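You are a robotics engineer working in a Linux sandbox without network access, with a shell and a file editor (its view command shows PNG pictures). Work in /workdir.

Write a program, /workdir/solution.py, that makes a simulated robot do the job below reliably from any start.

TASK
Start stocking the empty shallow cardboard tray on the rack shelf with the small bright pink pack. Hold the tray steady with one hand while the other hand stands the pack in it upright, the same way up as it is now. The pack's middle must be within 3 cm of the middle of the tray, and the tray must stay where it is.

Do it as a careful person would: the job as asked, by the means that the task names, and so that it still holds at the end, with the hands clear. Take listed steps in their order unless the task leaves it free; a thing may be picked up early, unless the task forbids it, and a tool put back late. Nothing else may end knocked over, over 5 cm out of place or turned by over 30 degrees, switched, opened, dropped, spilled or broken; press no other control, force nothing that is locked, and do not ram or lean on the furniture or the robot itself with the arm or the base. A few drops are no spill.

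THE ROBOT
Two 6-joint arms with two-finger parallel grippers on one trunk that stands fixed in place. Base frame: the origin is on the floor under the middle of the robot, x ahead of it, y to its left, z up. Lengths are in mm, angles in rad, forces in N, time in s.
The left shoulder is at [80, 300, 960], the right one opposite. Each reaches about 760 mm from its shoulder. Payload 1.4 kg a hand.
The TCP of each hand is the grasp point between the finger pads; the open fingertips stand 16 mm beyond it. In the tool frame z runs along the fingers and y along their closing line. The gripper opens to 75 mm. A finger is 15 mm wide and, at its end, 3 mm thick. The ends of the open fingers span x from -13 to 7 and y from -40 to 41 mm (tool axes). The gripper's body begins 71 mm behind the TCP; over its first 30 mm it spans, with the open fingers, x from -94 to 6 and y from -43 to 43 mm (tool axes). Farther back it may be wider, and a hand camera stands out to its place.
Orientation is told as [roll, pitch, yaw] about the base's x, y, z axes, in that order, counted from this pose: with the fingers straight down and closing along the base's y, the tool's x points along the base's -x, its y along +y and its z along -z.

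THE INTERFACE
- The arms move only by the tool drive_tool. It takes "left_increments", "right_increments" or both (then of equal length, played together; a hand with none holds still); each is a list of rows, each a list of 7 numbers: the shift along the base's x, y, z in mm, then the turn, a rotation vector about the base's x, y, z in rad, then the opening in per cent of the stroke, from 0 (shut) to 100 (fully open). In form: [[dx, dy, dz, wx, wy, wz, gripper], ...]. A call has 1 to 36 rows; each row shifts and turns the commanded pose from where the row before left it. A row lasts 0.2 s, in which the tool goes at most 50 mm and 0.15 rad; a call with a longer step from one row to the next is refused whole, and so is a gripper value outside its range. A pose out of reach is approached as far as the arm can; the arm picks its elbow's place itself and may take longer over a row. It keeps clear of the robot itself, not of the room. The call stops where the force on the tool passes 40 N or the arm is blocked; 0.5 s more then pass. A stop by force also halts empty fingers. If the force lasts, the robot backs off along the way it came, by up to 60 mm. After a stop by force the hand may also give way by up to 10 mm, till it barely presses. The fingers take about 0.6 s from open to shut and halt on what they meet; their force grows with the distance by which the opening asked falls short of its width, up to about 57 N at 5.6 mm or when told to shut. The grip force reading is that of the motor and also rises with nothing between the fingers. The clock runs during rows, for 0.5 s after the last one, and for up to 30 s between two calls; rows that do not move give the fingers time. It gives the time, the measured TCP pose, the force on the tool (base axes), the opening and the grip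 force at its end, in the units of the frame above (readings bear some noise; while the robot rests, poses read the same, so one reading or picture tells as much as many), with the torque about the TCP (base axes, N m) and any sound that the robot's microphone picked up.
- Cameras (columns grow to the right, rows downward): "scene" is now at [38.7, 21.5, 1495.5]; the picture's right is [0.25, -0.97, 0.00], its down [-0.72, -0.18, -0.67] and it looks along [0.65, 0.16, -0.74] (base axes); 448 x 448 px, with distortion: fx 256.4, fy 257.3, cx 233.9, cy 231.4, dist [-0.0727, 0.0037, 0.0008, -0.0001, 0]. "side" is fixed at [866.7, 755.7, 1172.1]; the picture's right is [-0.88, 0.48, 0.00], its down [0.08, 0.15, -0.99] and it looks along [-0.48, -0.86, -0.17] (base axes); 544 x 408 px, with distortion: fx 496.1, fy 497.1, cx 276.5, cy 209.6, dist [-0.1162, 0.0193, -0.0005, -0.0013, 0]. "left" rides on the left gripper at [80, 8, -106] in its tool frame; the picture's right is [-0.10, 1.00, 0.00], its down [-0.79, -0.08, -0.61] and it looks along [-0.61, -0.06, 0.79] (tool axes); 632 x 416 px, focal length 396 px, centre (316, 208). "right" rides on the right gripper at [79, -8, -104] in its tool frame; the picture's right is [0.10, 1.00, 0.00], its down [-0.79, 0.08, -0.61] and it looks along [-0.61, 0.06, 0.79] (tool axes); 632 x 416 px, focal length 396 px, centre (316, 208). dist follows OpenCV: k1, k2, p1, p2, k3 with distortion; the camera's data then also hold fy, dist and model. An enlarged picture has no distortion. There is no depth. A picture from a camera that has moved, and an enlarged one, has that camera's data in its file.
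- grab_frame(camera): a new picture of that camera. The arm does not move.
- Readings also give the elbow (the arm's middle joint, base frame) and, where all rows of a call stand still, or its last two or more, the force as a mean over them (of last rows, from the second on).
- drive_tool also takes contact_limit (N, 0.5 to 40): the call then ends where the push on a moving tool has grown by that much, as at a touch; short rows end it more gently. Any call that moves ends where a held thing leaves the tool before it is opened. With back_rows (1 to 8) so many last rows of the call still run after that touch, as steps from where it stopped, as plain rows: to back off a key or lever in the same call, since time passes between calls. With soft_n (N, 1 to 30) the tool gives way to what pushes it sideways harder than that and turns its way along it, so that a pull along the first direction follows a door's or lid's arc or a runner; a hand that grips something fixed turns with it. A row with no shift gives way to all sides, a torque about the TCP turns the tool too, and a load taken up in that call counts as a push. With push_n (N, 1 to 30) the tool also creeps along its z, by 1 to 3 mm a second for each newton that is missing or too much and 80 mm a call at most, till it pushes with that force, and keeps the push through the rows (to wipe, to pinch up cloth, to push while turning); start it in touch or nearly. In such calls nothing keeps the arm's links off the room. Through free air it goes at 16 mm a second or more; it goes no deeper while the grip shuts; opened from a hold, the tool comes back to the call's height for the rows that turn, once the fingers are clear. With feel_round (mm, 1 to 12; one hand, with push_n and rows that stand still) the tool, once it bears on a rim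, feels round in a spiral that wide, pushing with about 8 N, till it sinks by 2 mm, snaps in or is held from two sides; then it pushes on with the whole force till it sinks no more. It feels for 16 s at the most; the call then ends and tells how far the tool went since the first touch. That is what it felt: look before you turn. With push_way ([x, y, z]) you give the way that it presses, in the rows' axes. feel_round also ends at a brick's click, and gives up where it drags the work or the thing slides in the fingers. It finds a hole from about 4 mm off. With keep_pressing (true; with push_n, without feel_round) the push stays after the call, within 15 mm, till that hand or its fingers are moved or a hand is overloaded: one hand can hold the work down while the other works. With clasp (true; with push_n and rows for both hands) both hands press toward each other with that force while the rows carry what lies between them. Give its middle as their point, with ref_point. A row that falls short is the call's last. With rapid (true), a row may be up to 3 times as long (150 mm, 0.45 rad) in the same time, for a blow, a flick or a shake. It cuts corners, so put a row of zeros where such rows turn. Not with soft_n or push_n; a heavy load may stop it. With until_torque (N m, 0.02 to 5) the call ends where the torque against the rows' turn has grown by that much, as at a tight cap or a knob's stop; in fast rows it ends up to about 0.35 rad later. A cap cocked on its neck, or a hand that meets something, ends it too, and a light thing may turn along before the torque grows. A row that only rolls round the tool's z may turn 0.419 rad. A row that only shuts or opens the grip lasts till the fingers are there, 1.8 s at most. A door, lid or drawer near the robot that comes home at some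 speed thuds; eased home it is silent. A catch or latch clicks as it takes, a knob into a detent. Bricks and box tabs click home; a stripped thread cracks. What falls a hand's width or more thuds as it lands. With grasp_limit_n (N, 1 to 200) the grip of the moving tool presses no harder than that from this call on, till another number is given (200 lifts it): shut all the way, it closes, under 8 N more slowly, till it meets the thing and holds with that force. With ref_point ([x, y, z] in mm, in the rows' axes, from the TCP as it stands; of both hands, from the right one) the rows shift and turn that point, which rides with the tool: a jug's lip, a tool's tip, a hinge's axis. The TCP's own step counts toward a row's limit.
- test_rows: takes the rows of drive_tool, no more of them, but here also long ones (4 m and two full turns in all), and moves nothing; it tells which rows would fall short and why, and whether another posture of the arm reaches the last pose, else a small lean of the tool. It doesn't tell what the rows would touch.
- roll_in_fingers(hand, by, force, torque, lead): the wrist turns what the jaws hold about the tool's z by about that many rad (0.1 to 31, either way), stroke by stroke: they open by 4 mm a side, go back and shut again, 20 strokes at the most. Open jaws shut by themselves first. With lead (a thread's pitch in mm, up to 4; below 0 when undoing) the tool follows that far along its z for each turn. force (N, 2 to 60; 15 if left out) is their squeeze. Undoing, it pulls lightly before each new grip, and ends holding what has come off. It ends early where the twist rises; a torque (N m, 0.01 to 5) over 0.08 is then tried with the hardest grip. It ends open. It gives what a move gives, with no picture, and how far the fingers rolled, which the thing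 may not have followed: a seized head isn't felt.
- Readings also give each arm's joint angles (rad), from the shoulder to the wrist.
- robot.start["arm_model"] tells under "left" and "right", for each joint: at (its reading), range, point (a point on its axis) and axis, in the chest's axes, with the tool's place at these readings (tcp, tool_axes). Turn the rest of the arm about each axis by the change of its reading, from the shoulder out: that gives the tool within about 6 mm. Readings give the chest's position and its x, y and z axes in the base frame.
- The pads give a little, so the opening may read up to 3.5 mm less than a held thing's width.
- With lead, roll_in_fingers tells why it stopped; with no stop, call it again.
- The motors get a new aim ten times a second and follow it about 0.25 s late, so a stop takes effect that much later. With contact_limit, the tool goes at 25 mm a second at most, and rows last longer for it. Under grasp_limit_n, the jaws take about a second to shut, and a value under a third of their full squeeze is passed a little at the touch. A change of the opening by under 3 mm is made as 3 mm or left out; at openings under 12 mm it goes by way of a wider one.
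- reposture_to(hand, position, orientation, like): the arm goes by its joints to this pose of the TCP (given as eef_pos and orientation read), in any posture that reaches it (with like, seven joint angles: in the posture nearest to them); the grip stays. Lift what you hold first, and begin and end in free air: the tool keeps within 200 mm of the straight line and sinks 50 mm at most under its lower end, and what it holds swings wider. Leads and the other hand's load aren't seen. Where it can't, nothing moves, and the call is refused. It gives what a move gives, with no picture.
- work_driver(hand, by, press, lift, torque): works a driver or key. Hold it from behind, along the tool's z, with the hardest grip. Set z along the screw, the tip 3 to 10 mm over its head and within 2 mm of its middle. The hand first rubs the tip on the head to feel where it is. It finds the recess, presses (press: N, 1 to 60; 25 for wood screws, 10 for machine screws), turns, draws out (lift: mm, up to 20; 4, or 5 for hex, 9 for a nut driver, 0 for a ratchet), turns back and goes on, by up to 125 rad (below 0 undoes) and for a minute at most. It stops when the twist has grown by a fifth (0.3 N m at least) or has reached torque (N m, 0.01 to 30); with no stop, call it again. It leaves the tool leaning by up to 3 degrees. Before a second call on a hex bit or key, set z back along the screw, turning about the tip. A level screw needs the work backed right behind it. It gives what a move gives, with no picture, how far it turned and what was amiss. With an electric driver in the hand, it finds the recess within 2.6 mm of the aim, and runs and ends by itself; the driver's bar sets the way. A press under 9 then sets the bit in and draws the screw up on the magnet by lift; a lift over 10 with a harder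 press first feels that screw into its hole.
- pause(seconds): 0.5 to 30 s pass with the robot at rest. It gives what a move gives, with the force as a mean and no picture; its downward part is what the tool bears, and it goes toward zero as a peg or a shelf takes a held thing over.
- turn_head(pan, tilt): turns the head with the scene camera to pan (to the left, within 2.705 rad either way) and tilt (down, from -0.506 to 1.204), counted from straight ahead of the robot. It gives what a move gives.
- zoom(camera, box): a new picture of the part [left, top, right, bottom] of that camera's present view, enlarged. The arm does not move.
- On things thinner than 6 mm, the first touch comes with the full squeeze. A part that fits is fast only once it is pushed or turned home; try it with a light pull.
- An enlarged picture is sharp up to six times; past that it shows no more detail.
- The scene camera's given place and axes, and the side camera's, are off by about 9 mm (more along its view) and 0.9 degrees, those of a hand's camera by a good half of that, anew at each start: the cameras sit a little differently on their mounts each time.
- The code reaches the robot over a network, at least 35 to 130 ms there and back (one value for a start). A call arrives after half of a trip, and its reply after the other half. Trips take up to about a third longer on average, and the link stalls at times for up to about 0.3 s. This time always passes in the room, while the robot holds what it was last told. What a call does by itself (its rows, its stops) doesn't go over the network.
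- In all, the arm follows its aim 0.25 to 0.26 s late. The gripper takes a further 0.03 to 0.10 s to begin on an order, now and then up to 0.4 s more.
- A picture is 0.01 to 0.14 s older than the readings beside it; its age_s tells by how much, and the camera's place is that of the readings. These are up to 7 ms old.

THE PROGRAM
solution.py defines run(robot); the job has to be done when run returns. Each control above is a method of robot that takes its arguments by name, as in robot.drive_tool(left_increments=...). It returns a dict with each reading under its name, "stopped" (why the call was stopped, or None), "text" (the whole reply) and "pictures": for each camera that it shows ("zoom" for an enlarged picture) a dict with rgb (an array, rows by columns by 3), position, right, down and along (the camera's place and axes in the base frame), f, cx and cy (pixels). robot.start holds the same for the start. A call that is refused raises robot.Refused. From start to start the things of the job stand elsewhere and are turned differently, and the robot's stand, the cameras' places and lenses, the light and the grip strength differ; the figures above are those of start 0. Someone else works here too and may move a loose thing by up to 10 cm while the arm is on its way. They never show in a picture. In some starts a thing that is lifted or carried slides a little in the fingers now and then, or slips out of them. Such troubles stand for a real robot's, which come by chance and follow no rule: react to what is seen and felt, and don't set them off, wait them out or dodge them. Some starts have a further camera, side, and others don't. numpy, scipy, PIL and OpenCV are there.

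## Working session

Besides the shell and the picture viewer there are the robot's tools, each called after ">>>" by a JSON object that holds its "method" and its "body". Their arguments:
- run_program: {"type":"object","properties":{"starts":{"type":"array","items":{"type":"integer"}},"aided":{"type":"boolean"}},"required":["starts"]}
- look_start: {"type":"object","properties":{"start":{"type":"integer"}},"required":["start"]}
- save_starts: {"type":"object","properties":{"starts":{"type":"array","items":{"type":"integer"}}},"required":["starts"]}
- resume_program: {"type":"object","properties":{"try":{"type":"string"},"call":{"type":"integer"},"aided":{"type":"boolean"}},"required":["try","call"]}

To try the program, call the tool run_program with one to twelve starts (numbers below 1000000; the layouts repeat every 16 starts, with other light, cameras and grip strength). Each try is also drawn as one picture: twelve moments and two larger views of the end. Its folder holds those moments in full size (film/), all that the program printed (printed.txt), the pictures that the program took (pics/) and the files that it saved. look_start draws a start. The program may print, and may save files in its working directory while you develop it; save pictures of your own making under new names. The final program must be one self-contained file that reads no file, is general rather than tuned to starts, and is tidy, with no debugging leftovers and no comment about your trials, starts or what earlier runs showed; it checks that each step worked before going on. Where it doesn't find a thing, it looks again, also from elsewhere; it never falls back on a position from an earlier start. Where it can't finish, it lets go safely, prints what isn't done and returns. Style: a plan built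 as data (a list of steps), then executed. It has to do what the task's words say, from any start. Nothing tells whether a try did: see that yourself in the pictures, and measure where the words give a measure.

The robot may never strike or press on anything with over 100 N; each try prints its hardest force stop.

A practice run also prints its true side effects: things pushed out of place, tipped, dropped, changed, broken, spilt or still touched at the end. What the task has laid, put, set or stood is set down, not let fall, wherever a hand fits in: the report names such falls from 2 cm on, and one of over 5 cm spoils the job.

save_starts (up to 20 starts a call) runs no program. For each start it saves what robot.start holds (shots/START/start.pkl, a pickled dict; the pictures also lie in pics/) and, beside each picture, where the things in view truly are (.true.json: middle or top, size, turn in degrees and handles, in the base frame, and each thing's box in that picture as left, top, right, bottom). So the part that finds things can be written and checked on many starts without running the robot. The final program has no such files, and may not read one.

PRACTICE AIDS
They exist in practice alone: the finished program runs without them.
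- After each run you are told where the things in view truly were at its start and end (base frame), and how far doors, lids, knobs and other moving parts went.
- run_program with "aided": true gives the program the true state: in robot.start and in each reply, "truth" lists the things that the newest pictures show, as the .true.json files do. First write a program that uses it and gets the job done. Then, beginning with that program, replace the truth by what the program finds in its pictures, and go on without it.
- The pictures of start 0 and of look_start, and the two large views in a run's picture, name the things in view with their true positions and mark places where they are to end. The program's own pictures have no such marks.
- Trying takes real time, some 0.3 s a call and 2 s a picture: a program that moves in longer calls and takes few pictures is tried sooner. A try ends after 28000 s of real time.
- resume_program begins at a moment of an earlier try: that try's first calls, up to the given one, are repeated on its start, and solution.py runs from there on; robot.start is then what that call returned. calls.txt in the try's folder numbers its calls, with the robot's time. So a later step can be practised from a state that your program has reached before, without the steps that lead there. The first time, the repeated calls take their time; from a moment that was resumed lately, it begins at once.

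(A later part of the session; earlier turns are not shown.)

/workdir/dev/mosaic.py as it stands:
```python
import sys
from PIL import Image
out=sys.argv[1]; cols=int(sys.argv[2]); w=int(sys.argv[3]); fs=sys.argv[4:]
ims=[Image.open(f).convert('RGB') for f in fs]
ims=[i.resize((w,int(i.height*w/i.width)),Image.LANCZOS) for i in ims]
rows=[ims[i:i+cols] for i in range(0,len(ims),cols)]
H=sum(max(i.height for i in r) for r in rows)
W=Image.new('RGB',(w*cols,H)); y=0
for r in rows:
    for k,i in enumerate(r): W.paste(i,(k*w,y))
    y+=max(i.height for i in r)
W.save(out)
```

View /workdir/dev/m.png

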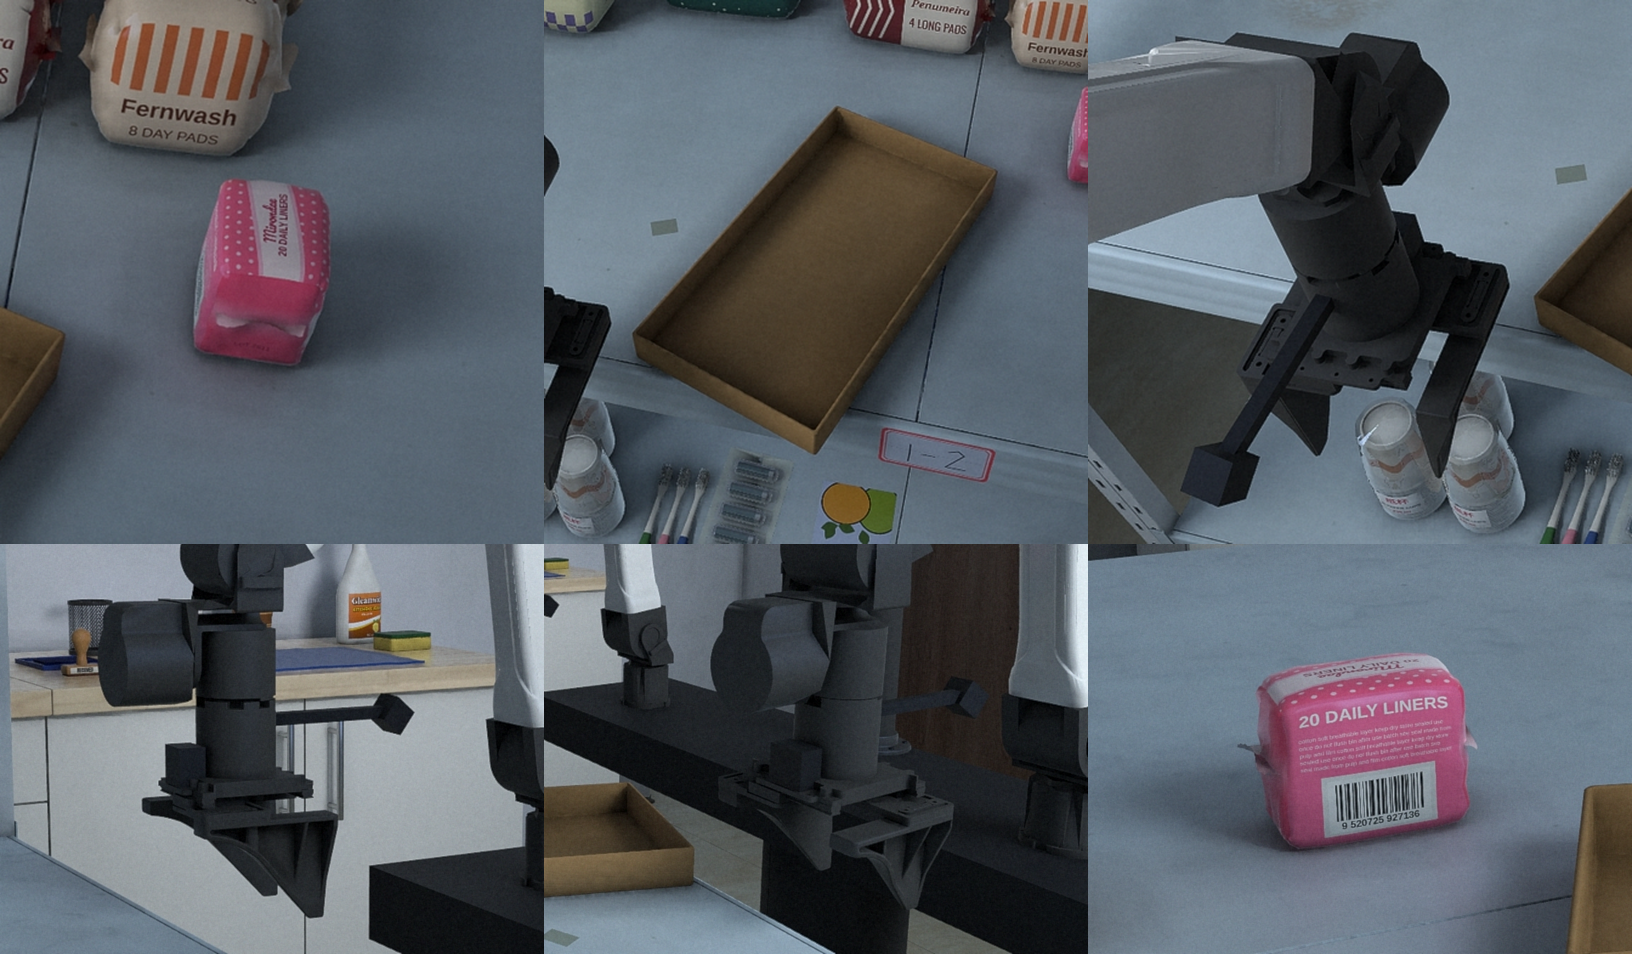

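```bash
cd /workdir; cat > dev/kin.py <<'E'
import numpy as np, pickle, json
from scipy.spatial.transform import Rotation as Rot
R0=np.diag([-1.,1,-1])
def rpy(o): return Rot.from_euler('xyz',o).as_matrix()@R0
def fk(model,q):
    p=np.array(model['tcp'],float); R=np.array(model['tool_axes'],float).T
    for i in reversed(range(7)):
        a=np.array(model['axis'][i],float)
        if not a.any(): continue
        M=Rot.from_rotvec(a/np.linalg.norm(a)*(q[i]-model['at'][i])).as_matrix()
        c=np.array(model['point'][i]); p=c+M@(p-c); R=M@R
    return p+[0,0,960],R
def tool(az,pitch,roll=0):
    return Rot.from_euler('z',az).as_matrix()@Rot.from_euler('y',-pitch).as_matrix()@R0@Rot.from_euler('z',roll).as_matrix()
def stretch(side,p,R):
    W=p-166.5*R[:,2]-43.6*R[:,0]
    b=np.array([60,300*side,960.]); d=W-b; r=np.hypot(d[0],d[1]); u=np.array([d[0],d[1],0])/r
    l=np.array([R[:,2]@u,R[2,2]]); l/=np.linalg.norm(l)
    j=np.array([r-20,d[2]])-74*l
    return np.linalg.norm(j)
def proj(c,P):
    d=np.asarray(P,float)-np.array(c['position']); x=d@np.array(c['right'])/(d@np.array(c['along'])); y=d@np.array(c['down'])/(d@np.array(c['along']))
    return np.stack([c['cx']+c['f']*x,c['cy']+c['f']*y],-1)
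def truth(s):
    t=json.load(open(f'/workdir/shots/{s}/pics/000_scene.true.json'))['things']
    return {x['name']:x for x in t}
E
cat > dev/reach.py <<'E'
from kin import *
for s in range(16):
    t=truth(s); pk=t['liner pack']; c=np.array(pk['centre']); yaw=np.radians(pk['yaw'])
    out=f"{s:2d} {c[:2]} "
    for side in (1,-1):
        b=np.array([60,300*side]); az0=np.arctan2(*(c[:2]-b)[::-1]); off=(yaw-az0+np.pi/2)%np.pi-np.pi/2
        out+=f" | {'L' if side>0 else 'R'} d{np.linalg.norm(c[:2]-b)-20:4.0f} off{np.degrees(off):4.0f}: "
        for mis in (0,15,25):
            az=az0+np.sign(off)*max(0,abs(off)-np.radians(mis))
            for back in (5,20):
                best=None
                for pitch in range(0,80):
                    R=tool(az,np.radians(pitch)); p=np.array([c[0]-back*np.cos(az),c[1]-back*np.sin(az),872+44])
                    if stretch(side,p,R)<510: best=pitch;break
                out+=f"{best if best is not None else '--':>3}"
            out+=' /'
    print(out)
E
cd dev; python3 reach.py
python3 - <<'E'
from kin import *
import json
from PIL import Image, ImageDraw
d=pickle.load(open('../shots/0/start.pkl','rb'))
for n,h in (('003','right'),('004','left'),('006','left')):
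    c=json.load(open(f'../runs/002_start0/pics/{n}_zoom.json')); im=Image.open(f'../runs/002_start0/pics/{n}_zoom.png').convert('RGB'); im=im.resize((im.width*2,im.height*2),Image.LANCZOS); im=im.point(lambda v:255*(v/255)**0.6)
    D=ImageDraw.Draw(im); R=rpy(d[h+'_orientation']); p=np.array(d[h+'_eef_pos'])
    for P in ([0,0,0],[80,8,-106],[7,38,16],[7,-38,16],[-13,38,16],[-13,-38,16],[-94,43,-71],[-94,-43,-71],[6,43,-71],[6,-43,-71],[-43.6,0,-166.5]):
        u=proj(c,p+R@np.array(P))*2+.5; D.ellipse([u[0]-3,u[1]-3,u[0]+3,u[1]+3],outline='red'); D.text((u[0]+4,u[1]),str(P),fill='yellow')
    im.save(f'o{n}.png')
E
python3 mosaic.py m.png 2 900 o003.png o004.png
```

```text
 0 [715. -93.]  | L d 744 off  32:  -- -- / -- 79 / -- 75 / | R d 667 off -17:  57 53 / 55 51 / 55 51 /
 1 [672. -16.]  | L d 669 off   6:  55 52 / 55 51 / 55 51 / | R d 655 off -46:  70 67 / 59 55 / 55 51 /
 2 [596. 172.]  | L d 531 off  18:  24 21 / 24 20 / 24 20 / | R d 694 off -36:  76 72 / 66 62 / 63 59 /
 3 [630. -51.]  | L d 649 off  -4:  50 47 / 50 47 / 50 47 / | R d 602 off -60:  70 69 / 52 49 / 46 43 /
 4 [669.  38.]  | L d 643 off -59:  -- -- / 64 61 / 57 54 / | R d 677 off  69:  -- -- / -- -- / 77 73 /
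 5 [717. -39.]  | L d 719 off  18:  74 69 / 70 65 / 70 65 / | R d 687 off -31:  69 65 / 62 58 / 60 56 /
 6 [653. -79.]  | L d 684 off -65:  -- -- / -- -- / 76 72 / | R d 613 off  62:  77 77 / 57 54 / 50 47 /
 7 [593.  15.]  | L d 584 off  30:  39 36 / 36 33 / 35 32 / | R d 599 off -29:  43 40 / 39 36 / 39 35 /
 8 [670. 105.]  | L d 620 off  40:  54 51 / 47 44 / 45 41 / | R d 712 off -12:  69 64 / 68 63 / 68 63 /
 9 [667.  51.]  | L d 636 off -81:  -- -- / -- -- / 76 74 / | R d 681 off  47:  -- 79 / 68 64 / 62 59 /
10 [694. -60.]  | L d 709 off  -5:  67 62 / 67 62 / 67 62 / | R d 658 off -56:  -- -- / 66 63 / 59 56 /
11 [ 489. -144.]  | L d 597 off -11:  39 35 / 38 35 / 38 35 / | R d 436 off -77:   0  0 /  0  0 /  0  0 /
12 [754. -93.]  | L d 778 off  76:  -- -- / -- -- / -- -- / | R d 704 off  29:  75 70 / 67 63 / 65 61 /
13 [ 664. -133.]  | L d 723 off  37:  -- -- / 78 72 / 73 68 / | R d 607 off -14:  41 38 / 40 37 / 40 37 /
14 [ 595. -125.]  | L d 663 off   9:  54 51 / 54 50 / 54 50 / | R d 543 off -47:  34 32 / 29 26 / 28 24 /
15 [623.   0.]  | L d 618 off   6:  43 40 / 43 39 / 43 39 / | R d 618 off -50:  62 60 / 50 47 / 46 43 /
```

View /workdir/dev/m.png

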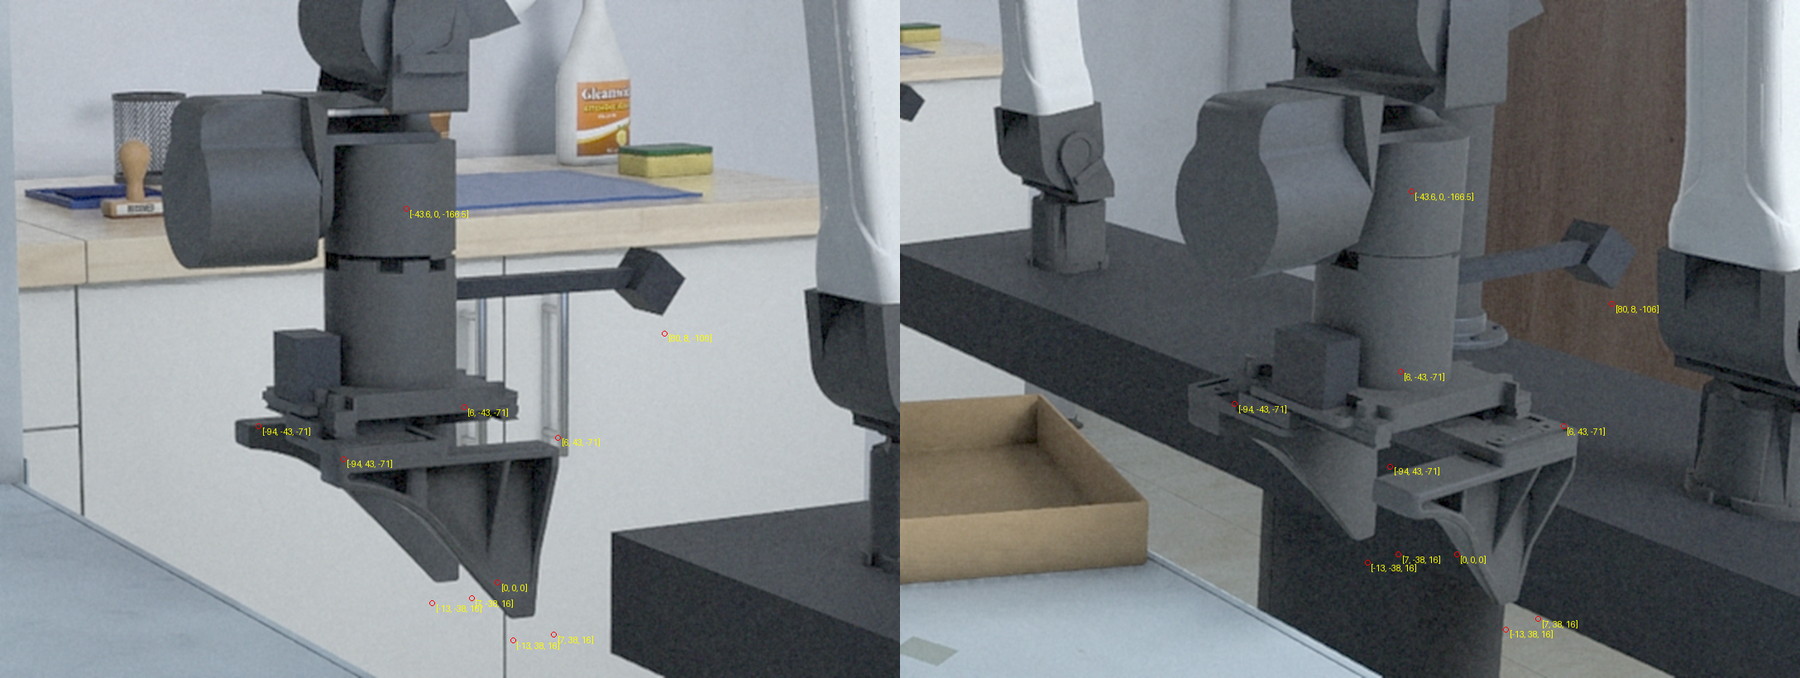

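```bash
cd /workdir
cat > solution.py <<'E'
import numpy as np, pickle
from scipy.spatial.transform import Rotation as Rot
R0=np.diag([-1.,1,-1])
def rpy(o): return Rot.from_euler('xyz',o).as_matrix()@R0
def tool(az,pitch,roll=0):
    az,pitch,roll=np.radians([az,pitch,roll])
    return Rot.from_euler('z',az).as_matrix()@Rot.from_euler('y',-pitch).as_matrix()@R0@Rot.from_euler('z',roll).as_matrix()
def run(robot):
    s=robot.start; log=[]
    cmd={h:(np.array(s[h+'_eef_pos']),rpy(s[h+'_orientation'])) for h in('left','right')}
    def move(h,p,R,g=100,pic=True):
        p0,Ra=cmd[h]; d=np.array(p)-p0; w=Rot.from_matrix(R@Ra.T).as_rotvec()
        n=int(max(np.linalg.norm(d)/30,np.linalg.norm(w)/.1))+1
        r=robot.drive_tool(**{h+'_increments':[[*(d/n),*(w/n),g]]*n+[[0]*6+[g]]*3})
        cmd[h]=(np.array(p,float),R)
        print(h,np.round(p),'err',np.round(r[h+'_eef_pos']-cmd[h][0],1),np.degrees(Rot.from_matrix(rpy(r[h+'_orientation'])@R.T).as_rotvec()).round(1),r[h+'_ft_force'],r['stopped'],r[h+'_joint angles'])
        if pic:
            r=robot.grab_frame(camera=h); pics=dict(r['pictures']); r2=robot.pause(seconds=.5)
            log.append((h,r2,pics))
        return r
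    T={t['name']:t for t in s['truth']}
    tr=np.array(T['cardboard tray']['centre']); pk=np.array(T['liner pack']['centre'])
    for h,sg in(('left',1),('right',-1)):
        p,R=cmd[h]; move(h,p+[0,0,130],R,pic=False)
    for h,sg in(('left',1),('right',-1)):
        home=cmd[h]
        az=np.degrees(np.arctan2(tr[1]-300*sg,tr[0]-60)); u=np.array([np.cos(np.radians(az)),np.sin(np.radians(az)),0])
        move(h,tr-u*170+[0,0,190],tool(az,0))
        move(h,tr-u*170+[0,0,140],tool(az,15))
        move(h,tr-u*150+[0,0,110],tool(az,30))
        move(h,tr-u*150+[0,0,110],tool(az+25,30))
        move(h,tr-u*150+[0,0,110],tool(az-25,30))
        move(h,tr-u*130+[0,0,90],tool(az,45))
        if h=='right':
            az=np.degrees(np.arctan2(pk[1]-300*sg,pk[0]-60)); u=np.array([np.cos(np.radians(az)),np.sin(np.radians(az)),0])
            move(h,pk-u*130+[0,0,90],tool(az,40))
            move(h,pk-u*100+[0,0,50],tool(az,53))
            move(h,pk-u*70+[0,0,30],tool(az,55))
            robot.zoom(camera='scene',box=[270,170,380,280])
            robot.zoom(camera='side',box=[60,200,240,330])
            move(h,pk-u*130+[0,0,90],tool(az,40))
        move(h,*home)
    for pitch in (50,60,70):
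        for dist in (660,680,700,720,740):
            p=np.array([80+dist,-300,920]);R=tool(0,pitch); p0,Ra=cmd['right']
            r=robot.test_rows(right_increments=[[*(p-p0),*Rot.from_matrix(R@Ra.T).as_rotvec(),100]]); print(pitch,dist,r['text'][:130])
    pickle.dump(log,open('log.pkl','wb'))
E
```

```text
(no output)
```

>>> {"method": "run_program", "body": {"starts": [0,16], "aided": true}}

```text
start 0: the program ran to its end; ended at 67 s after 73 calls; force stops 0; side effects: none; picture: runs/003_start0/film.png
truly, at the start (base frame, mm): cardboard tray middle [536.0, 116.0, 887.0], turned -18.0 degrees; liner pack middle [715.0, -93.0, 902.0], turned 1.0 degrees; delivery tray top [536.0, 116.0, 876.0], turned -18.0 degrees; black flask flip lid middle [494.0, -404.0, 532.0], turned to 0.5 degrees (shut 0.0, open 125.0); black flask lock ring middle [463.0, -379.0, 511.0], turned to 0.0 degrees (shut 0.0, open 120.0); black flask button middle [464.0, -380.0, 504.0], slid to -0.0 (shut 0.0, open 3.0); black flask head middle [493.0, -403.0, 504.0], turned -128.0 degrees
truly, at the end (base frame, mm): cardboard tray middle [536.0, 116.0, 887.0], turned -18.0 degrees; liner pack middle [715.0, -93.0, 902.0], turned 1.0 degrees; delivery tray top [536.0, 116.0, 876.0], turned -18.0 degrees
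truly, parts that move: black flask flip lid turns from 0 (shut) to 125 (open) degrees: 0.5 at the start, 0.5 to 0.5 on the way, 0.5 at the end; black flask lock ring turns from 0 (shut) to 120 (open) degrees: 0 at the start, 0 to 0 on the way, 0 at the end; black flask button slides from 0 (shut) to 3 (open) mm: -0 at the start, -0 to -0 on the way, -0 at the end; bench scale tare button slides from 0 (shut) to 2 (open) mm: -0 at the start, -0 to -0 on the way, -0 at the end; green flask flip lid turns from 0 (shut) to 125 (open) degrees: 0.6 at the start, 0.6 to 0.6 on the way, 0.6 at the end
0] None [-0.398, -0.066, 0.0, 1.937, 1.267, 1.555, -0.138]
right [ 408.    4. 1077.] err [ -78.9 -230.3  -47.8] [  0.5  -0.3 -30.6] [-4.0, -1.6, -3.1] None [0.255, 0.204, 0.0, 1.401, 1.525, 1.567, 0.07]
right [ 408.    4. 1027.] err [ -76.2 -229.8  -48.4] [  5.9   5.2 -30. ] [4.0, 0.9, 1.7] None [0.187, -0.009, 0.0, 1.831, 1.091, 1.443, 0.024]
right [423.  17. 997.] err [ -77.1 -230.7  -49.3] [ 11.4  10.3 -26.8] [4.0, 0.0, 1.6] None [0.14, -0.131, 0.0, 2.119, 0.709, 1.299, 0.024]
right [423.  17. 997.] err [ -78.1 -230.1  -50.2] [  6.5  14.  -27.1] [-3.4, 0.8, -0.9] None [0.112, -0.012, 0.0, 1.997, 0.869, 1.124, -0.433]
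right [423.  17. 997.] err [ -77.  -230.2  -50.3] [ 15.1   4.5 -26.4] [1.7, -0.6, 0.6] None [0.204, -0.213, 0.0, 2.201, 0.632, 1.525, 0.469]
right [438.  30. 977.] err [ -76.6 -229.7  -44.6] [ 16.4  13.9 -22.3] [0.5, 1.5, 1.8] None [0.099, -0.22, 0.0, 2.37, 0.298, 1.155, 0.077]
right [ 591. -132.  992.] err [ -77.5 -226.4  -47.3] [ 19.1   5.2 -22.8] [-4.5, 1.5, -1.0] None [-0.267, 0.34, 0.0, 1.686, 0.489, 1.203, 0.073]
right [ 620. -123.  952.] err [ -75.2 -230.3  -42.9] [ 23.1   6.6 -18.4] [0.1, 0.3, 0.8] None [-0.271, 0.387, 0.0, 1.906, -0.003, 1.124, 0.161]
right [ 648. -114.  932.] err [ -75.4 -237.7  -31. ] [ 24.2   5.3 -18.1] [-8.2, -0.8, 6.1] None [-0.255, 0.476, 0.0, 1.859, -0.119, 1.127, 0.206]
right [ 591. -132.  992.] err [ -78.  -225.3  -55.7] [ 19.6   6.4 -23.8] [1.2, 0.6, -2.0] None [-0.264, 0.358, 0.0, 1.689, 0.485, 1.208, 0.091]
right [ 306. -301. 1014.] err [ -77.7 -227.   -46.2] [  0.1  -0.7 -31.2] [-2.1, 3.6, -1.4] None [-0.887, 0.192, 0.0, 1.66, 1.279, 1.56, -0.346]
50 660 every row is in reach
50 680 every row is in reach
50 700 right hand would fall short: row 1 (row 1: the arm is stretched; short by 26.0 mm and 0.035 rad; no clear posture reaches the last
50 720 right hand would fall short: row 1 (row 1: the arm is stretched; short by 65.0 mm and 0.122 rad; no clear posture reaches the last
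50 740 right hand would fall short: row 1 (row 1: the arm is stretched; short by 102.0 mm and 0.175 rad; no clear posture reaches the las
60 660 every row is in reach
60 680 every row is in reach
60 700 every row is in reach
60 720 every row is in reach
60 740 right hand would fall short: row 1 (row 1: the arm is stretched; short by 31.0 mm and 0.052 rad; no clear posture reaches the last
70 660 every row is in reach
70 680 every row is in reach
70 700 every row is in reach
70 720 every row is in reach
70 740 every row is in reach

start 16: the program ran to its end; ended at 65 s after 73 calls; force stops 1, the hardest at 40 N; side effects: none; picture: runs/003_start16/film.png
truly, at the start (base frame, mm): cardboard tray middle [536.0, 116.0, 887.0], turned -18.0 degrees; liner pack middle [715.0, -93.0, 902.0], turned 1.0 degrees; delivery tray top [536.0, 116.0, 876.0], turned -18.0 degrees; black flask flip lid middle [494.0, -404.0, 532.0], turned to 0.5 degrees (shut 0.0, open 125.0); black flask lock ring middle [463.0, -379.0, 511.0], turned to 0.0 degrees (shut 0.0, open 120.0); black flask button middle [464.0, -380.0, 504.0], slid to -0.0 (shut 0.0, open 3.0); black flask head middle [493.0, -403.0, 504.0], turned -128.0 degrees
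truly, at the end (base frame, mm): cardboard tray middle [536.0, 116.0, 887.0], turned -18.0 degrees; liner pack middle [715.0, -93.0, 902.0], turned 1.0 degrees; delivery tray top [536.0, 116.0, 876.0], turned -18.0 degrees
truly, parts that move: black flask flip lid turns from 0 (shut) to 125 (open) degrees: 0.5 at the start, 0.5 to 0.5 on the way, 0.5 at the end; black flask lock ring turns from 0 (shut) to 120 (open) degrees: 0 at the start, 0 to 0 on the way, 0 at the end; black flask button slides from 0 (shut) to 3 (open) mm: -0 at the start, -0 to -0 on the way, -0 at the end; bench scale tare button slides from 0 (shut) to 2 (open) mm: -0 at the start, -0 to -0 on the way, -0 at the end; green flask flip lid turns from 0 (shut) to 125 (open) degrees: 0.6 at the start, 0.6 to 0.6 on the way, 0.6 at the end; green flask lock ring turns from 0 (shut) to 120 (open) degrees: 0 at the start, 0 to 0 on the way, 0 at the end; green flask button slides from 0 (shut) to 3 (open) mm: -0 at the start, -0 to -0 on the way, -0 at the end
.258, 0.208, 0.0, 1.4, 1.522, 1.567, 0.075]
right [ 408.    4. 1027.] err [ -74.6 -229.3  -47.8] [  5.7   5.4 -29.9] [4.0, 1.2, 1.6] None [0.188, 0.002, 0.0, 1.819, 1.098, 1.443, 0.024]
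right [423.  17. 997.] err [ -75.9 -229.6  -48.4] [ 11.2  10.1 -26.8] [3.2, 1.7, 0.7] None [0.147, -0.127, 0.0, 2.112, 0.709, 1.304, 0.028]
right [423.  17. 997.] err [ -77.5 -229.   -48.5] [  6.3  13.9 -26.9] [-3.7, 0.8, -1.5] None [0.115, -0.012, 0.0, 1.99, 0.874, 1.126, -0.433]
right [423.  17. 997.] err [ -76.5 -229.   -47.8] [ 15.    4.3 -26.3] [3.1, -0.2, 2.0] None [0.209, -0.213, 0.0, 2.192, 0.637, 1.527, 0.469]
right [438.  30. 977.] err [ -76.3 -228.8  -45.6] [ 16.7  13.8 -22. ] [-0.9, 0.4, 1.0] None [0.101, -0.218, 0.0, 2.377, 0.286, 1.15, 0.079]
right [ 591. -132.  992.] err [ -77.3 -226.5  -45.1] [ 19.2   5.3 -22.9] [-5.0, 2.3, -1.1] None [-0.265, 0.34, 0.0, 1.674, 0.501, 1.204, 0.075]
right [ 620. -123.  952.] err [ -74.7 -230.   -41.4] [ 22.9   6.7 -18.5] [0.1, -0.6, 2.4] None [-0.269, 0.387, 0.0, 1.899, 0.005, 1.129, 0.161]
right [ 648. -114.  932.] err [ -83.9 -236.8  -30.2] [ 23.6   6.4 -18.2] [2.2, -0.1, 1.3] stopped in row 4 (right hand): the force on the tool passed its limit at 40 N (the readings are from after the stop); the commanded pose is now the measured one [-0.255, 0.452, 0.0, 1.876, -0.086, 1.133, 0.192]
right [ 591. -132.  992.] err [ -84.  -234.2  -37.7] [ 19.    5.6 -23.8] [-0.5, 0.0, -2.7] None [-0.286, 0.321, 0.0, 1.669, 0.536, 1.206, 0.068]
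right [ 306. -301. 1015.] err [ -83.9 -234.2  -29.1] [ -0.5  -1.5 -30.7] [-1.3, 2.5, -0.2] None [-0.916, 0.178, 0.0, 1.604, 1.332, 1.559, -0.384]
50 660 every row is in reach
50 680 every row is in reach
50 700 right hand would fall short: row 1 (row 1: the arm is stretched; short by 22.0 mm and 0.035 rad; no clear posture reaches the last
50 720 right hand would fall short: row 1 (row 1: the arm is stretched; short by 61.0 mm and 0.105 rad; no clear posture reaches the last
50 740 right hand would fall short: row 1 (row 1: the arm is stretched; short by 97.0 mm and 0.175 rad; no clear posture reaches the last
60 660 every row is in reach
60 680 every row is in reach
60 700 every row is in reach
60 720 every row is in reach
60 740 right hand would fall short: row 1 (row 1: the arm is stretched; short by 24.0 mm and 0.052 rad; no clear posture reaches the last
70 660 every row is in reach
70 680 every row is in reach
70 700 every row is in reach
70 720 every row is in reach
70 740 every row is in reach
```

```bash
cd /workdir; head -14 runs/003_start0/printed.txt | cut -c1-420
```

```text
left [ 306.  300. 1015.] err [-1.8  0.7 -2. ] [ 0.   0.5 -0. ] [-1.5, 0.0, -1.9] None [-0.003, 0.073, 0.0, 1.621, 1.454, 1.566, -0.005]
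right [ 306. -301. 1014.] err [-2.5 -0.4 -3. ] [-0.   0.7 -0.1] [-0.7, 0.7, -1.5] None [-0.005, 0.073, 0.0, 1.627, 1.45, 1.569, -0.007]
left [ 377.  177. 1077.] err [-52.   89.8 -46. ] [-0.5 -0.3 15.5] [-4.8, 1.0, -3.4] None [0.117, 0.162, 0.0, 1.445, 1.527, 1.564, 0.016]
left [ 377.  177. 1027.] err [-49.7  88.1 -45.3] [-3.8  1.4 14.7] [3.5, -0.7, 2.8] None [0.082, -0.075, 0.0, 1.88, 1.086, 1.496, -0.012]
left [396. 170. 997.] err [-50.9  88.8 -45.3] [-6.9  2.9 13.1] [2.5, -0.4, 1.3] None [0.056, -0.223, 0.0, 2.175, 0.689, 1.415, -0.01]
left [396. 170. 997.] err [-50.5  88.7 -45.7] [-7.7 -0.8 12.9] [1.4, 0.4, 0.7] None [0.134, -0.257, 0.0, 2.206, 0.67, 1.669, 0.438]
left [396. 170. 997.] err [-53.6  89.  -47.4] [-5.3  5.3 13.2] [-3.7, -2.4, -2.4] None [-0.002, -0.148, 0.0, 2.11, 0.796, 1.203, -0.468]
left [415. 163. 977.] err [-51.9  88.8 -45.5] [-10.5   3.9  10.2] [2.5, 0.4, 1.6] None [0.019, -0.328, 0.0, 2.452, 0.264, 1.314, 0.012]
left [ 306.  300. 1015.] err [-52.8  85.7 -46.8] [-0.6 -0.1 15. ] [-1.7, -1.2, -1.0] None [-0.398, -0.066, 0.0, 1.937, 1.267, 1.555, -0.138]
right [ 408.    4. 1077.] err [ -78.9 -230.3  -47.8] [  0.5  -0.3 -30.6] [-4.0, -1.6, -3.1] None [0.255, 0.204, 0.0, 1.401, 1.525, 1.567, 0.07]
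right [ 408.    4. 1027.] err [ -76.2 -229.8  -48.4] [  5.9   5.2 -30. ] [4.0, 0.9, 1.7] None [0.187, -0.009, 0.0, 1.831, 1.091, 1.443, 0.024]
right [423.  17. 997.] err [ -77.1 -230.7  -49.3] [ 11.4  10.3 -26.8] [4.0, 0.0, 1.6] None [0.14, -0.131, 0.0, 2.119, 0.709, 1.299, 0.024]
right [423.  17. 997.] err [ -78.1 -230.1  -50.2] [  6.5  14.  -27.1] [-3.4, 0.8, -0.9] None [0.112, -0.012, 0.0, 1.997, 0.869, 1.124, -0.433]
right [423.  17. 997.] err [ -77.  -230.2  -50.3] [ 15.1   4.5 -26.4] [1.7, -0.6, 0.6] None [0.204, -0.213, 0.0, 2.201, 0.632, 1.525, 0.469]
```

```bash
cd /workdir; cat >> dev/kin.py <<'E'
def ik(side,p,R):
    """joint readings (yaw, shoulder, elbow, wrist pitch, wrist yaw, roll) and stretch"""
    W=p-166.5*R[:,2]-43.6*R[:,0]
    d=W-np.array([60,300*side,960.]); r=np.hypot(d[0],d[1]); az=np.arctan2(d[1],d[0])
    u=np.array([np.cos(az),np.sin(az),0]); t=np.array([-u[1],u[0],0])
    z=R[:,2]; a5=np.arctan2(z@u,z[2])%(2*np.pi)
    j=np.array([r-20-74*np.sin(a5),d[2]-74*np.cos(a5)]); s=np.linalg.norm(j)
    bend=np.arccos(np.clip((s*s-264**2-252.2**2)/(2*264*252.2),-1,1))
    a2=np.arctan2(j[0],j[1])-np.arctan2(252.2*np.sin(bend),264+252.2*np.cos(bend))
    x0=u*np.cos(a5)-np.array([0,0,1])*np.sin(a5)
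    roll=np.arctan2(np.cross(x0,R[:,0])@z,x0@R[:,0])
    return np.array([-side*az,a2,bend+0.240,a5-a2-bend-0.243,np.pi/2+side*np.arcsin(z@t),-side*roll]),s
E
cd dev; python3 - <<'E'
from kin import *
log=pickle.load(open('../runs/003_start0/log.pkl','rb'))
m=pickle.load(open('../shots/0/start.pkl','rb'))['arm_model']
for h,r,p in log[::2]:
    q,s=ik(1 if h=='left' else -1,np.array(r[h+'_eef_pos']),rpy(r[h+'_orientation']))
    print(h,(q-np.delete(r[h+'_joint angles'],2)).round(3),round(s), (fk(m[h],r[h+'_joint angles'])[0]-r[h+'_eef_pos']).round(1))
E
cd ..; python3 - <<'E'
s=open('solution.py').read()
s=s.replace("p0,Ra=cmd[h]; d=","p0,Ra=cur(h); d=")
s=s.replace("    def move(h","    last=[s]\n    def cur(h): return np.array(last[0][h+'_eef_pos']),rpy(last[0][h+'_orientation'])\n    def move(h")
s=s.replace("        cmd[h]=(np.array(p,float),R)\n","        cmd[h]=(np.array(p,float),R); last[0]=r\n        for l in r['text'].split('\\n'):\n            if not l.startswith(('left_','right_','time','chest','head')) and 'joints allow' not in l: print('   >>',l)\n")
s=s.replace("move(h,tr-u*170+[0,0,190],tool(az,0))","move(h,tr-u*170+[0,0,190],tool(az,10))")
s=s.replace("p0,Ra=cmd['right']","p0,Ra=cur('right')").replace("(660,680,700,720,740)","(640,650,660,680,690,700,720,730)").replace("[:130]","[40:110]")
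s=s.replace("pk-u*70+[0,0,30]","pk-u*70+[0,0,40]")
open('solution.py','w').write(s)
E
```

```text
left [-0.001 -0.002  0.003 -0.004 -0.    -0.001] 425 [ 0.3 -0.1  0.4]
left [ 0.    -0.001  0.    -0.002  0.002 -0.001] 293 [-0.1 -0.2 -0.1]
left [-0.001 -0.001 -0.001 -0.001 -0.001 -0.002] 307 [-0.   0.2 -0.4]
left [-0.001 -0.003  0.001 -0.002 -0.001 -0.001] 341 [ 0.2  0.1 -0.2]
right [ 0.    -0.    -0.    -0.    -0.001  0.001] 361 [ 0.3 -0.2  0. ]
right [-0.002 -0.002  0.001 -0.003  0.     0.   ] 329 [-0.2  0.4 -0.3]
right [ 0.001 -0.002 -0.    -0.002  0.001  0.001] 250 [-0.4 -0.3 -0.7]
right [-0.     0.001  0.001 -0.004 -0.001 -0.001] 347 [-0.3  0.   0.3]
right [-0.    -0.003  0.003 -0.004  0.    -0.001] 386 [ 0.1  0.1 -0.2]
```

>>> {"method": "run_program", "body": {"starts": [0,16,32], "aided": true}}

```text
start 0: the program ran to its end; ended at 68 s after 82 calls; force stops 0; side effects: none; picture: runs/004_start0/film.png
truly, at the start (base frame, mm): cardboard tray middle [536.0, 116.0, 887.0], turned -18.0 degrees; liner pack middle [715.0, -93.0, 902.0], turned 1.0 degrees; delivery tray top [536.0, 116.0, 876.0], turned -18.0 degrees; black flask flip lid middle [494.0, -404.0, 532.0], turned to 0.5 degrees (shut 0.0, open 125.0); black flask lock ring middle [463.0, -379.0, 511.0], turned to 0.0 degrees (shut 0.0, open 120.0); black flask button middle [464.0, -380.0, 504.0], slid to -0.0 (shut 0.0, open 3.0); black flask head middle [493.0, -403.0, 504.0], turned -128.0 degrees
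truly, at the end (base frame, mm): cardboard tray middle [536.0, 116.0, 887.0], turned -18.0 degrees; liner pack middle [715.0, -93.0, 902.0], turned 1.0 degrees; delivery tray top [536.0, 116.0, 876.0], turned -18.0 degrees
truly, parts that move: black flask flip lid turns from 0 (shut) to 125 (open) degrees: 0.5 at the start, 0.5 to 0.5 on the way, 0.5 at the end; black flask lock ring turns from 0 (shut) to 120 (open) degrees: 0 at the start, 0 to 0 on the way, 0 at the end; black flask button slides from 0 (shut) to 3 (open) mm: -0 at the start, -0 to -0 on the way, -0 at the end
077.] err [ -60.  -176.4  -35.5] [ -1.4   4.7 -23.1] [-2.5, -1.1, -2.0] None [0.4, 0.286, 0.0, 1.237, 1.525, 1.56, 0.087]
   >> right hand out of reach, approached as far as the arm can: row 6 (row 6: joint 4 at its end (1 is at the shoulder); short by 28.0 mm and 0.052 rad)
right [ 408.    4. 1027.] err [-17.6 -50.    3.6] [-0.7  2.6 -7.2] [2.3, 0.0, 0.0] None [0.648, 0.635, 0.0, 0.757, 1.529, 1.564, 0.058]
right [423.  17. 997.] err [ 1.4 -1.  -8.2] [-0.9  1.1 -0.1] [5.5, 3.2, 2.3] None [0.716, 0.541, 0.0, 1.133, 0.969, 1.571, 0.0]
right [423.  17. 997.] err [-0.7  0.6  5.4] [ 0.7 -1.1  0.1] [-4.3, -2.5, -2.0] None [0.679, 0.534, 0.0, 1.098, 1.014, 1.342, -0.422]
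right [423.  17. 997.] err [ 0.  -1.9  1.3] [ 0.6 -0.4  0.5] [-3.9, -3.3, -2.3] None [0.756, 0.538, 0.0, 1.105, 1.012, 1.796, 0.412]
right [438.  30. 977.] err [-0.3  2.5 -7.4] [-0.8  0.8 -0.6] [3.8, 3.4, 1.2] None [0.726, 0.382, 0.0, 1.553, 0.44, 1.585, 0.012]
right [ 591. -132.  992.] err [ 0.2 -0.7  8.7] [ 0.5 -1.   0.2] [-7.0, -1.9, -1.6] None [0.302, 0.668, 0.0, 0.969, 0.787, 1.564, -0.002]
right [ 620. -123.  952.] err [  2.4   0.1 -11.1] [-0.3  1.3  0. ] [6.8, 1.7, 0.9] None [0.304, 0.651, 0.0, 1.344, 0.246, 1.569, -0.002]
right [ 648. -114.  942.] err [-3.1 -1.5 12.8] [ 0.4 -1.   0. ] [-6.8, -2.8, -0.2] None [0.304, 0.696, 0.0, 1.262, 0.204, 1.569, 0.0]
right [ 591. -132.  992.] err [ 2.9  1.4 -8.9] [0.  0.1 0.2] [0.3, 0.1, -0.7] None [0.305, 0.696, 0.0, 0.984, 0.764, 1.567, -0.002]
right [ 306. -301. 1014.] err [-0.2  2.6  3.6] [-0.2  0.1  0.1] [3.6, 0.3, 2.1] None [0.009, 0.077, 0.0, 1.593, 1.47, 1.573, 0.003]
50 640 
50 650 
50 660 1: the arm is stretched; short by 14.0 mm and 0.017 rad; no clear post
50 680 1: the arm is stretched; short by 60.0 mm and 0.105 rad; no clear post
50 690 1: the arm is stretched; short by 80.0 mm and 0.14 rad; no clear postu
50 700 1: the arm is stretched; short by 103.0 mm and 0.192 rad; no clear pos
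50 720 1: the arm can't take that pose from this posture; short by 139.0 mm a
50 730 1: the arm can't take that pose from this posture; short by 161.0 mm a
60 640 
60 650 
60 660 
60 680 
60 690 
60 700 1: the arm is stretched; short by 18.0 mm and 0.035 rad; no clear post
60 720 1: the arm is stretched; short by 60.0 mm and 0.122 rad; no clear post
60 730 1: the arm is stretched; short by 81.0 mm and 0.157 rad; no clear post
70 640 
70 650 
70 660 
70 680 
70 690 
70 700 
70 720 
70 730 1: the arm is stretched; short by 13.0 mm and 0.035 rad; no clear post

start 16: the program ran to its end; ended at 66 s after 82 calls; force stops 0; side effects: none; picture: runs/004_start16/film.png
truly, at the start (base frame, mm): cardboard tray middle [536.0, 116.0, 887.0], turned -18.0 degrees; liner pack middle [715.0, -93.0, 902.0], turned 1.0 degrees; delivery tray top [536.0, 116.0, 876.0], turned -18.0 degrees; black flask flip lid middle [494.0, -404.0, 532.0], turned to 0.5 degrees (shut 0.0, open 125.0); black flask lock ring middle [463.0, -379.0, 511.0], turned to 0.0 degrees (shut 0.0, open 120.0); black flask button middle [464.0, -380.0, 504.0], slid to -0.0 (shut 0.0, open 3.0); black flask head middle [493.0, -403.0, 504.0], turned -128.0 degrees
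truly, at the end (base frame, mm): cardboard tray middle [536.0, 116.0, 887.0], turned -18.0 degrees; liner pack middle [715.0, -93.0, 902.0], turned 1.0 degrees; delivery tray top [536.0, 116.0, 876.0], turned -18.0 degrees
truly, parts that move: black flask flip lid turns from 0 (shut) to 125 (open) degrees: 0.5 at the start, 0.5 to 0.5 on the way, 0.5 at the end; black flask lock ring turns from 0 (shut) to 120 (open) degrees: 0 at the start, 0 to 0 on the way, 0 at the end; black flask button slides from 0 (shut) to 3 (open) mm: -0 at the start, -0 to -0 on the way, -0 at the end; bench scale tare button slides from 0 (shut) to 2 (open) mm: -0 at the start, -0 to -0 on the way, -0 at the end
rr [ -60.7 -175.8  -36.1] [ -1.5   4.9 -23.1] [-4.3, -2.1, -4.3] None [0.401, 0.288, 0.0, 1.239, 1.527, 1.56, 0.089]
   >> right hand out of reach, approached as far as the arm can: row 6 (row 6: joint 4 at its end (1 is at the shoulder); short by 28.0 mm and 0.052 rad)
right [ 408.    4. 1027.] err [-17.4 -51.8   4.6] [-0.7  2.6 -7.5] [-4.7, -4.2, -2.9] None [0.642, 0.632, 0.0, 0.763, 1.529, 1.566, 0.058]
right [423.  17. 997.] err [ 1.9 -0.3 -8.6] [-0.9  0.8 -0.1] [4.0, 4.5, 1.7] None [0.716, 0.543, 0.0, 1.131, 0.963, 1.571, -0.002]
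right [423.  17. 997.] err [-0.8  0.9  5.3] [ 0.6 -0.8  0.3] [-2.9, -0.3, -1.0] None [0.677, 0.541, 0.0, 1.084, 1.026, 1.335, -0.426]
right [423.  17. 997.] err [ 0.3 -0.8  2.4] [0.6 0.  0.4] [-2.9, -3.6, -1.5] None [0.756, 0.55, 0.0, 1.079, 1.031, 1.792, 0.415]
right [438.  30. 977.] err [-0.2  1.1 -8. ] [-1.1  0.5 -0.9] [1.8, 3.0, 0.5] None [0.726, 0.379, 0.0, 1.562, 0.435, 1.592, 0.01]
right [ 591. -132.  992.] err [-0.7 -0.6 10.8] [ 0.5 -1.4  0.5] [-4.9, -0.9, -0.9] None [0.304, 0.658, 0.0, 0.983, 0.778, 1.56, -0.009]
right [ 620. -123.  952.] err [  1.   -0.4 -12.1] [-0.4  1.4  0.1] [4.0, 1.8, -0.6] None [0.304, 0.648, 0.0, 1.351, 0.244, 1.567, -0.002]
right [ 648. -114.  942.] err [-2.  -0.6 13.5] [ 0.2 -0.9 -0. ] [-5.9, -2.3, 0.3] None [0.307, 0.703, 0.0, 1.246, 0.216, 1.571, 0.0]
right [ 591. -132.  992.] err [  4.1   0.9 -10.3] [-0.1  0.2  0.1] [3.7, -0.1, 1.0] None [0.305, 0.705, 0.0, 0.976, 0.768, 1.569, -0.002]
right [ 306. -301. 1015.] err [0.  1.2 5.5] [ 0.2 -0.3 -0.2] [2.9, 0.6, 1.6] None [-0.002, 0.068, 0.0, 1.593, 1.47, 1.566, 0.002]
50 640 
50 650 
50 660 1: the arm is stretched; short by 13.0 mm and 0.017 rad; no clear post
50 680 1: the arm is stretched; short by 59.0 mm and 0.105 rad; no clear post
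50 690 1: the arm is stretched; short by 81.0 mm and 0.14 rad; no clear postu
50 700 1: the arm is stretched; short by 102.0 mm and 0.175 rad; no clear pos
50 720 1: the arm can't take that pose from this posture; short by 141.0 mm a
50 730 1: the arm can't take that pose from this posture; short by 159.0 mm a
60 640 
60 650 
60 660 
60 680 
60 690 
60 700 1: the arm is stretched; short by 17.0 mm and 0.035 rad; no clear post
60 720 1: the arm is stretched; short by 59.0 mm and 0.105 rad; no clear post
60 730 1: the arm is stretched; short by 81.0 mm and 0.157 rad; no clear post
70 640 
70 650 
70 660 
70 680 
70 690 
70 700 
70 720 
70 730 1: the arm is stretched; short by 12.0 mm and 0.035 rad; no clear post

start 32: the program ran to its end; ended at 72 s after 82 calls; force stops 0; side effects: none; picture: runs/004_start32/film.png
truly, at the start (base frame, mm): cardboard tray middle [536.0, 116.0, 887.0], turned -18.0 degrees; liner pack middle [715.0, -93.0, 902.0], turned 1.0 degrees; delivery tray top [536.0, 116.0, 876.0], turned -18.0 degrees; black flask flip lid middle [494.0, -404.0, 532.0], turned to 0.5 degrees (shut 0.0, open 125.0); black flask lock ring middle [463.0, -379.0, 511.0], turned to 0.0 degrees (shut 0.0, open 120.0); black flask button middle [464.0, -380.0, 504.0], slid to -0.0 (shut 0.0, open 3.0); black flask head middle [493.0, -403.0, 504.0], turned -128.0 degrees
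truly, at the end (base frame, mm): cardboard tray middle [536.0, 116.0, 887.0], turned -18.0 degrees; liner pack middle [715.0, -93.0, 902.0], turned 1.0 degrees; delivery tray top [536.0, 116.0, 876.0], turned -18.0 degrees
truly, parts that move: black flask flip lid turns from 0 (shut) to 125 (open) degrees: 0.5 at the start, 0.5 to 0.5 on the way, 0.5 at the end; black flask lock ring turns from 0 (shut) to 120 (open) degrees: 0 at the start, 0 to 0 on the way, 0 at the end; black flask button slides from 0 (shut) to 3 (open) mm: -0 at the start, -0 to -0 on the way, -0 at the end; bench scale tare button slides from 0 (shut) to 2 (open) mm: -0 at the start, -0 to -0 on the way, -0 at the end
.] err [ -60.2 -176.5  -36.6] [ -1.7   4.8 -23.1] [-3.2, -1.4, -3.0] None [0.401, 0.288, 0.0, 1.239, 1.525, 1.564, 0.089]
   >> right hand out of reach, approached as far as the arm can: row 6 (row 6: joint 4 at its end (1 is at the shoulder); short by 28.0 mm and 0.052 rad)
right [ 408.    4. 1027.] err [-19.2 -50.9   4.6] [-0.6  2.7 -7.2] [-5.7, -4.1, -3.3] None [0.646, 0.628, 0.0, 0.768, 1.527, 1.562, 0.059]
right [423.  17. 997.] err [ 1.9  1.7 -7.1] [-1.1  0.5 -0.1] [3.6, 3.4, 1.0] None [0.721, 0.548, 0.0, 1.119, 0.97, 1.58, 0.0]
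right [423.  17. 997.] err [ 0.1 -0.3  5.8] [ 0.6 -0.9  0. ] [-4.0, -1.9, -2.9] None [0.674, 0.541, 0.0, 1.082, 1.028, 1.339, -0.424]
right [423.  17. 997.] err [-0.4 -2.1  2.1] [ 0.9 -0.1  0.7] [-3.1, -4.8, -2.6] None [0.752, 0.536, 0.0, 1.103, 1.016, 1.784, 0.41]
right [438.  30. 977.] err [-0.5  2.4 -8.6] [-1.   0.6 -0.9] [2.1, 2.6, 0.7] None [0.728, 0.384, 0.0, 1.557, 0.435, 1.593, 0.014]
right [ 591. -132.  992.] err [ 0.3 -1.9 10.5] [ 0.4 -1.7  0.3] [-6.8, -1.8, -2.7] None [0.302, 0.656, 0.0, 0.988, 0.77, 1.566, -0.009]
right [ 620. -123.  952.] err [  1.8   0.3 -10.5] [-0.5  1.3  0.2] [6.3, 1.5, 1.5] None [0.305, 0.649, 0.0, 1.344, 0.248, 1.567, -0.005]
right [ 648. -114.  942.] err [-2.8 -0.7 10.8] [ 0.5 -0.8  0.1] [-4.9, -1.9, 0.6] None [0.305, 0.702, 0.0, 1.258, 0.206, 1.567, 0.002]
right [ 591. -132.  992.] err [ 2.3  0.6 -6.7] [ 0.1  0.5 -0.2] [-2.6, -0.8, -1.3] None [0.305, 0.703, 0.0, 0.96, 0.787, 1.569, 0.003]
right [ 306. -300. 1014.] err [2.4 3.8 0.4] [ 0.   0.  -0.1] [4.3, 0.6, 1.8] None [0.017, 0.084, 0.0, 1.6, 1.457, 1.576, 0.007]
50 640 
50 650 
50 660 1: the arm is stretched; short by 14.0 mm and 0.017 rad; no clear post
50 680 1: the arm is stretched; short by 60.0 mm and 0.105 rad; no clear post
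50 690 1: the arm is stretched; short by 81.0 mm and 0.14 rad; no clear postu
50 700 1: the arm is stretched; short by 100.0 mm and 0.175 rad; no clear pos
50 720 1: the arm can't take that pose from this posture; short by 143.0 mm a
50 730 1: the arm can't take that pose from this posture; short by 160.0 mm a
60 640 
60 650 
60 660 
60 680 
60 690 
60 700 1: the arm is stretched; short by 18.0 mm and 0.035 rad; no clear post
60 720 1: the arm is stretched; short by 59.0 mm and 0.105 rad; no clear post
60 730 1: the arm is stretched; short by 81.0 mm and 0.157 rad; no clear post
70 640 
70 650 
70 660 
70 680 
70 690 
70 700 
70 720 
70 730 1: the arm is stretched; short by 13.0 mm and 0.035 rad; no clear post
```

```bash
cd /workdir; p=runs/004_start0/pics; ls $p | grep png | tr '\n' ' '; python3 dev/mosaic.py dev/m.png 4 420 $(ls $p/*.png | grep -v 000_ | sed -n '1p;2p;3p;4p;6p;9p;10p;12p;13p;15p;16p;17p')
```

```text
000_left.png 000_right.png 000_scene.png 000_side.png 005_left.png 008_left.png 012_left.png 015_left.png 019_left.png 022_left.png 026_left.png 029_right.png 033_right.png 036_right.png 040_right.png 043_right.png 047_right.png 051_right.png 054_right.png 058_right.png 060_zoom.png 061_zoom.png 063_right.png 067_right.png 
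```

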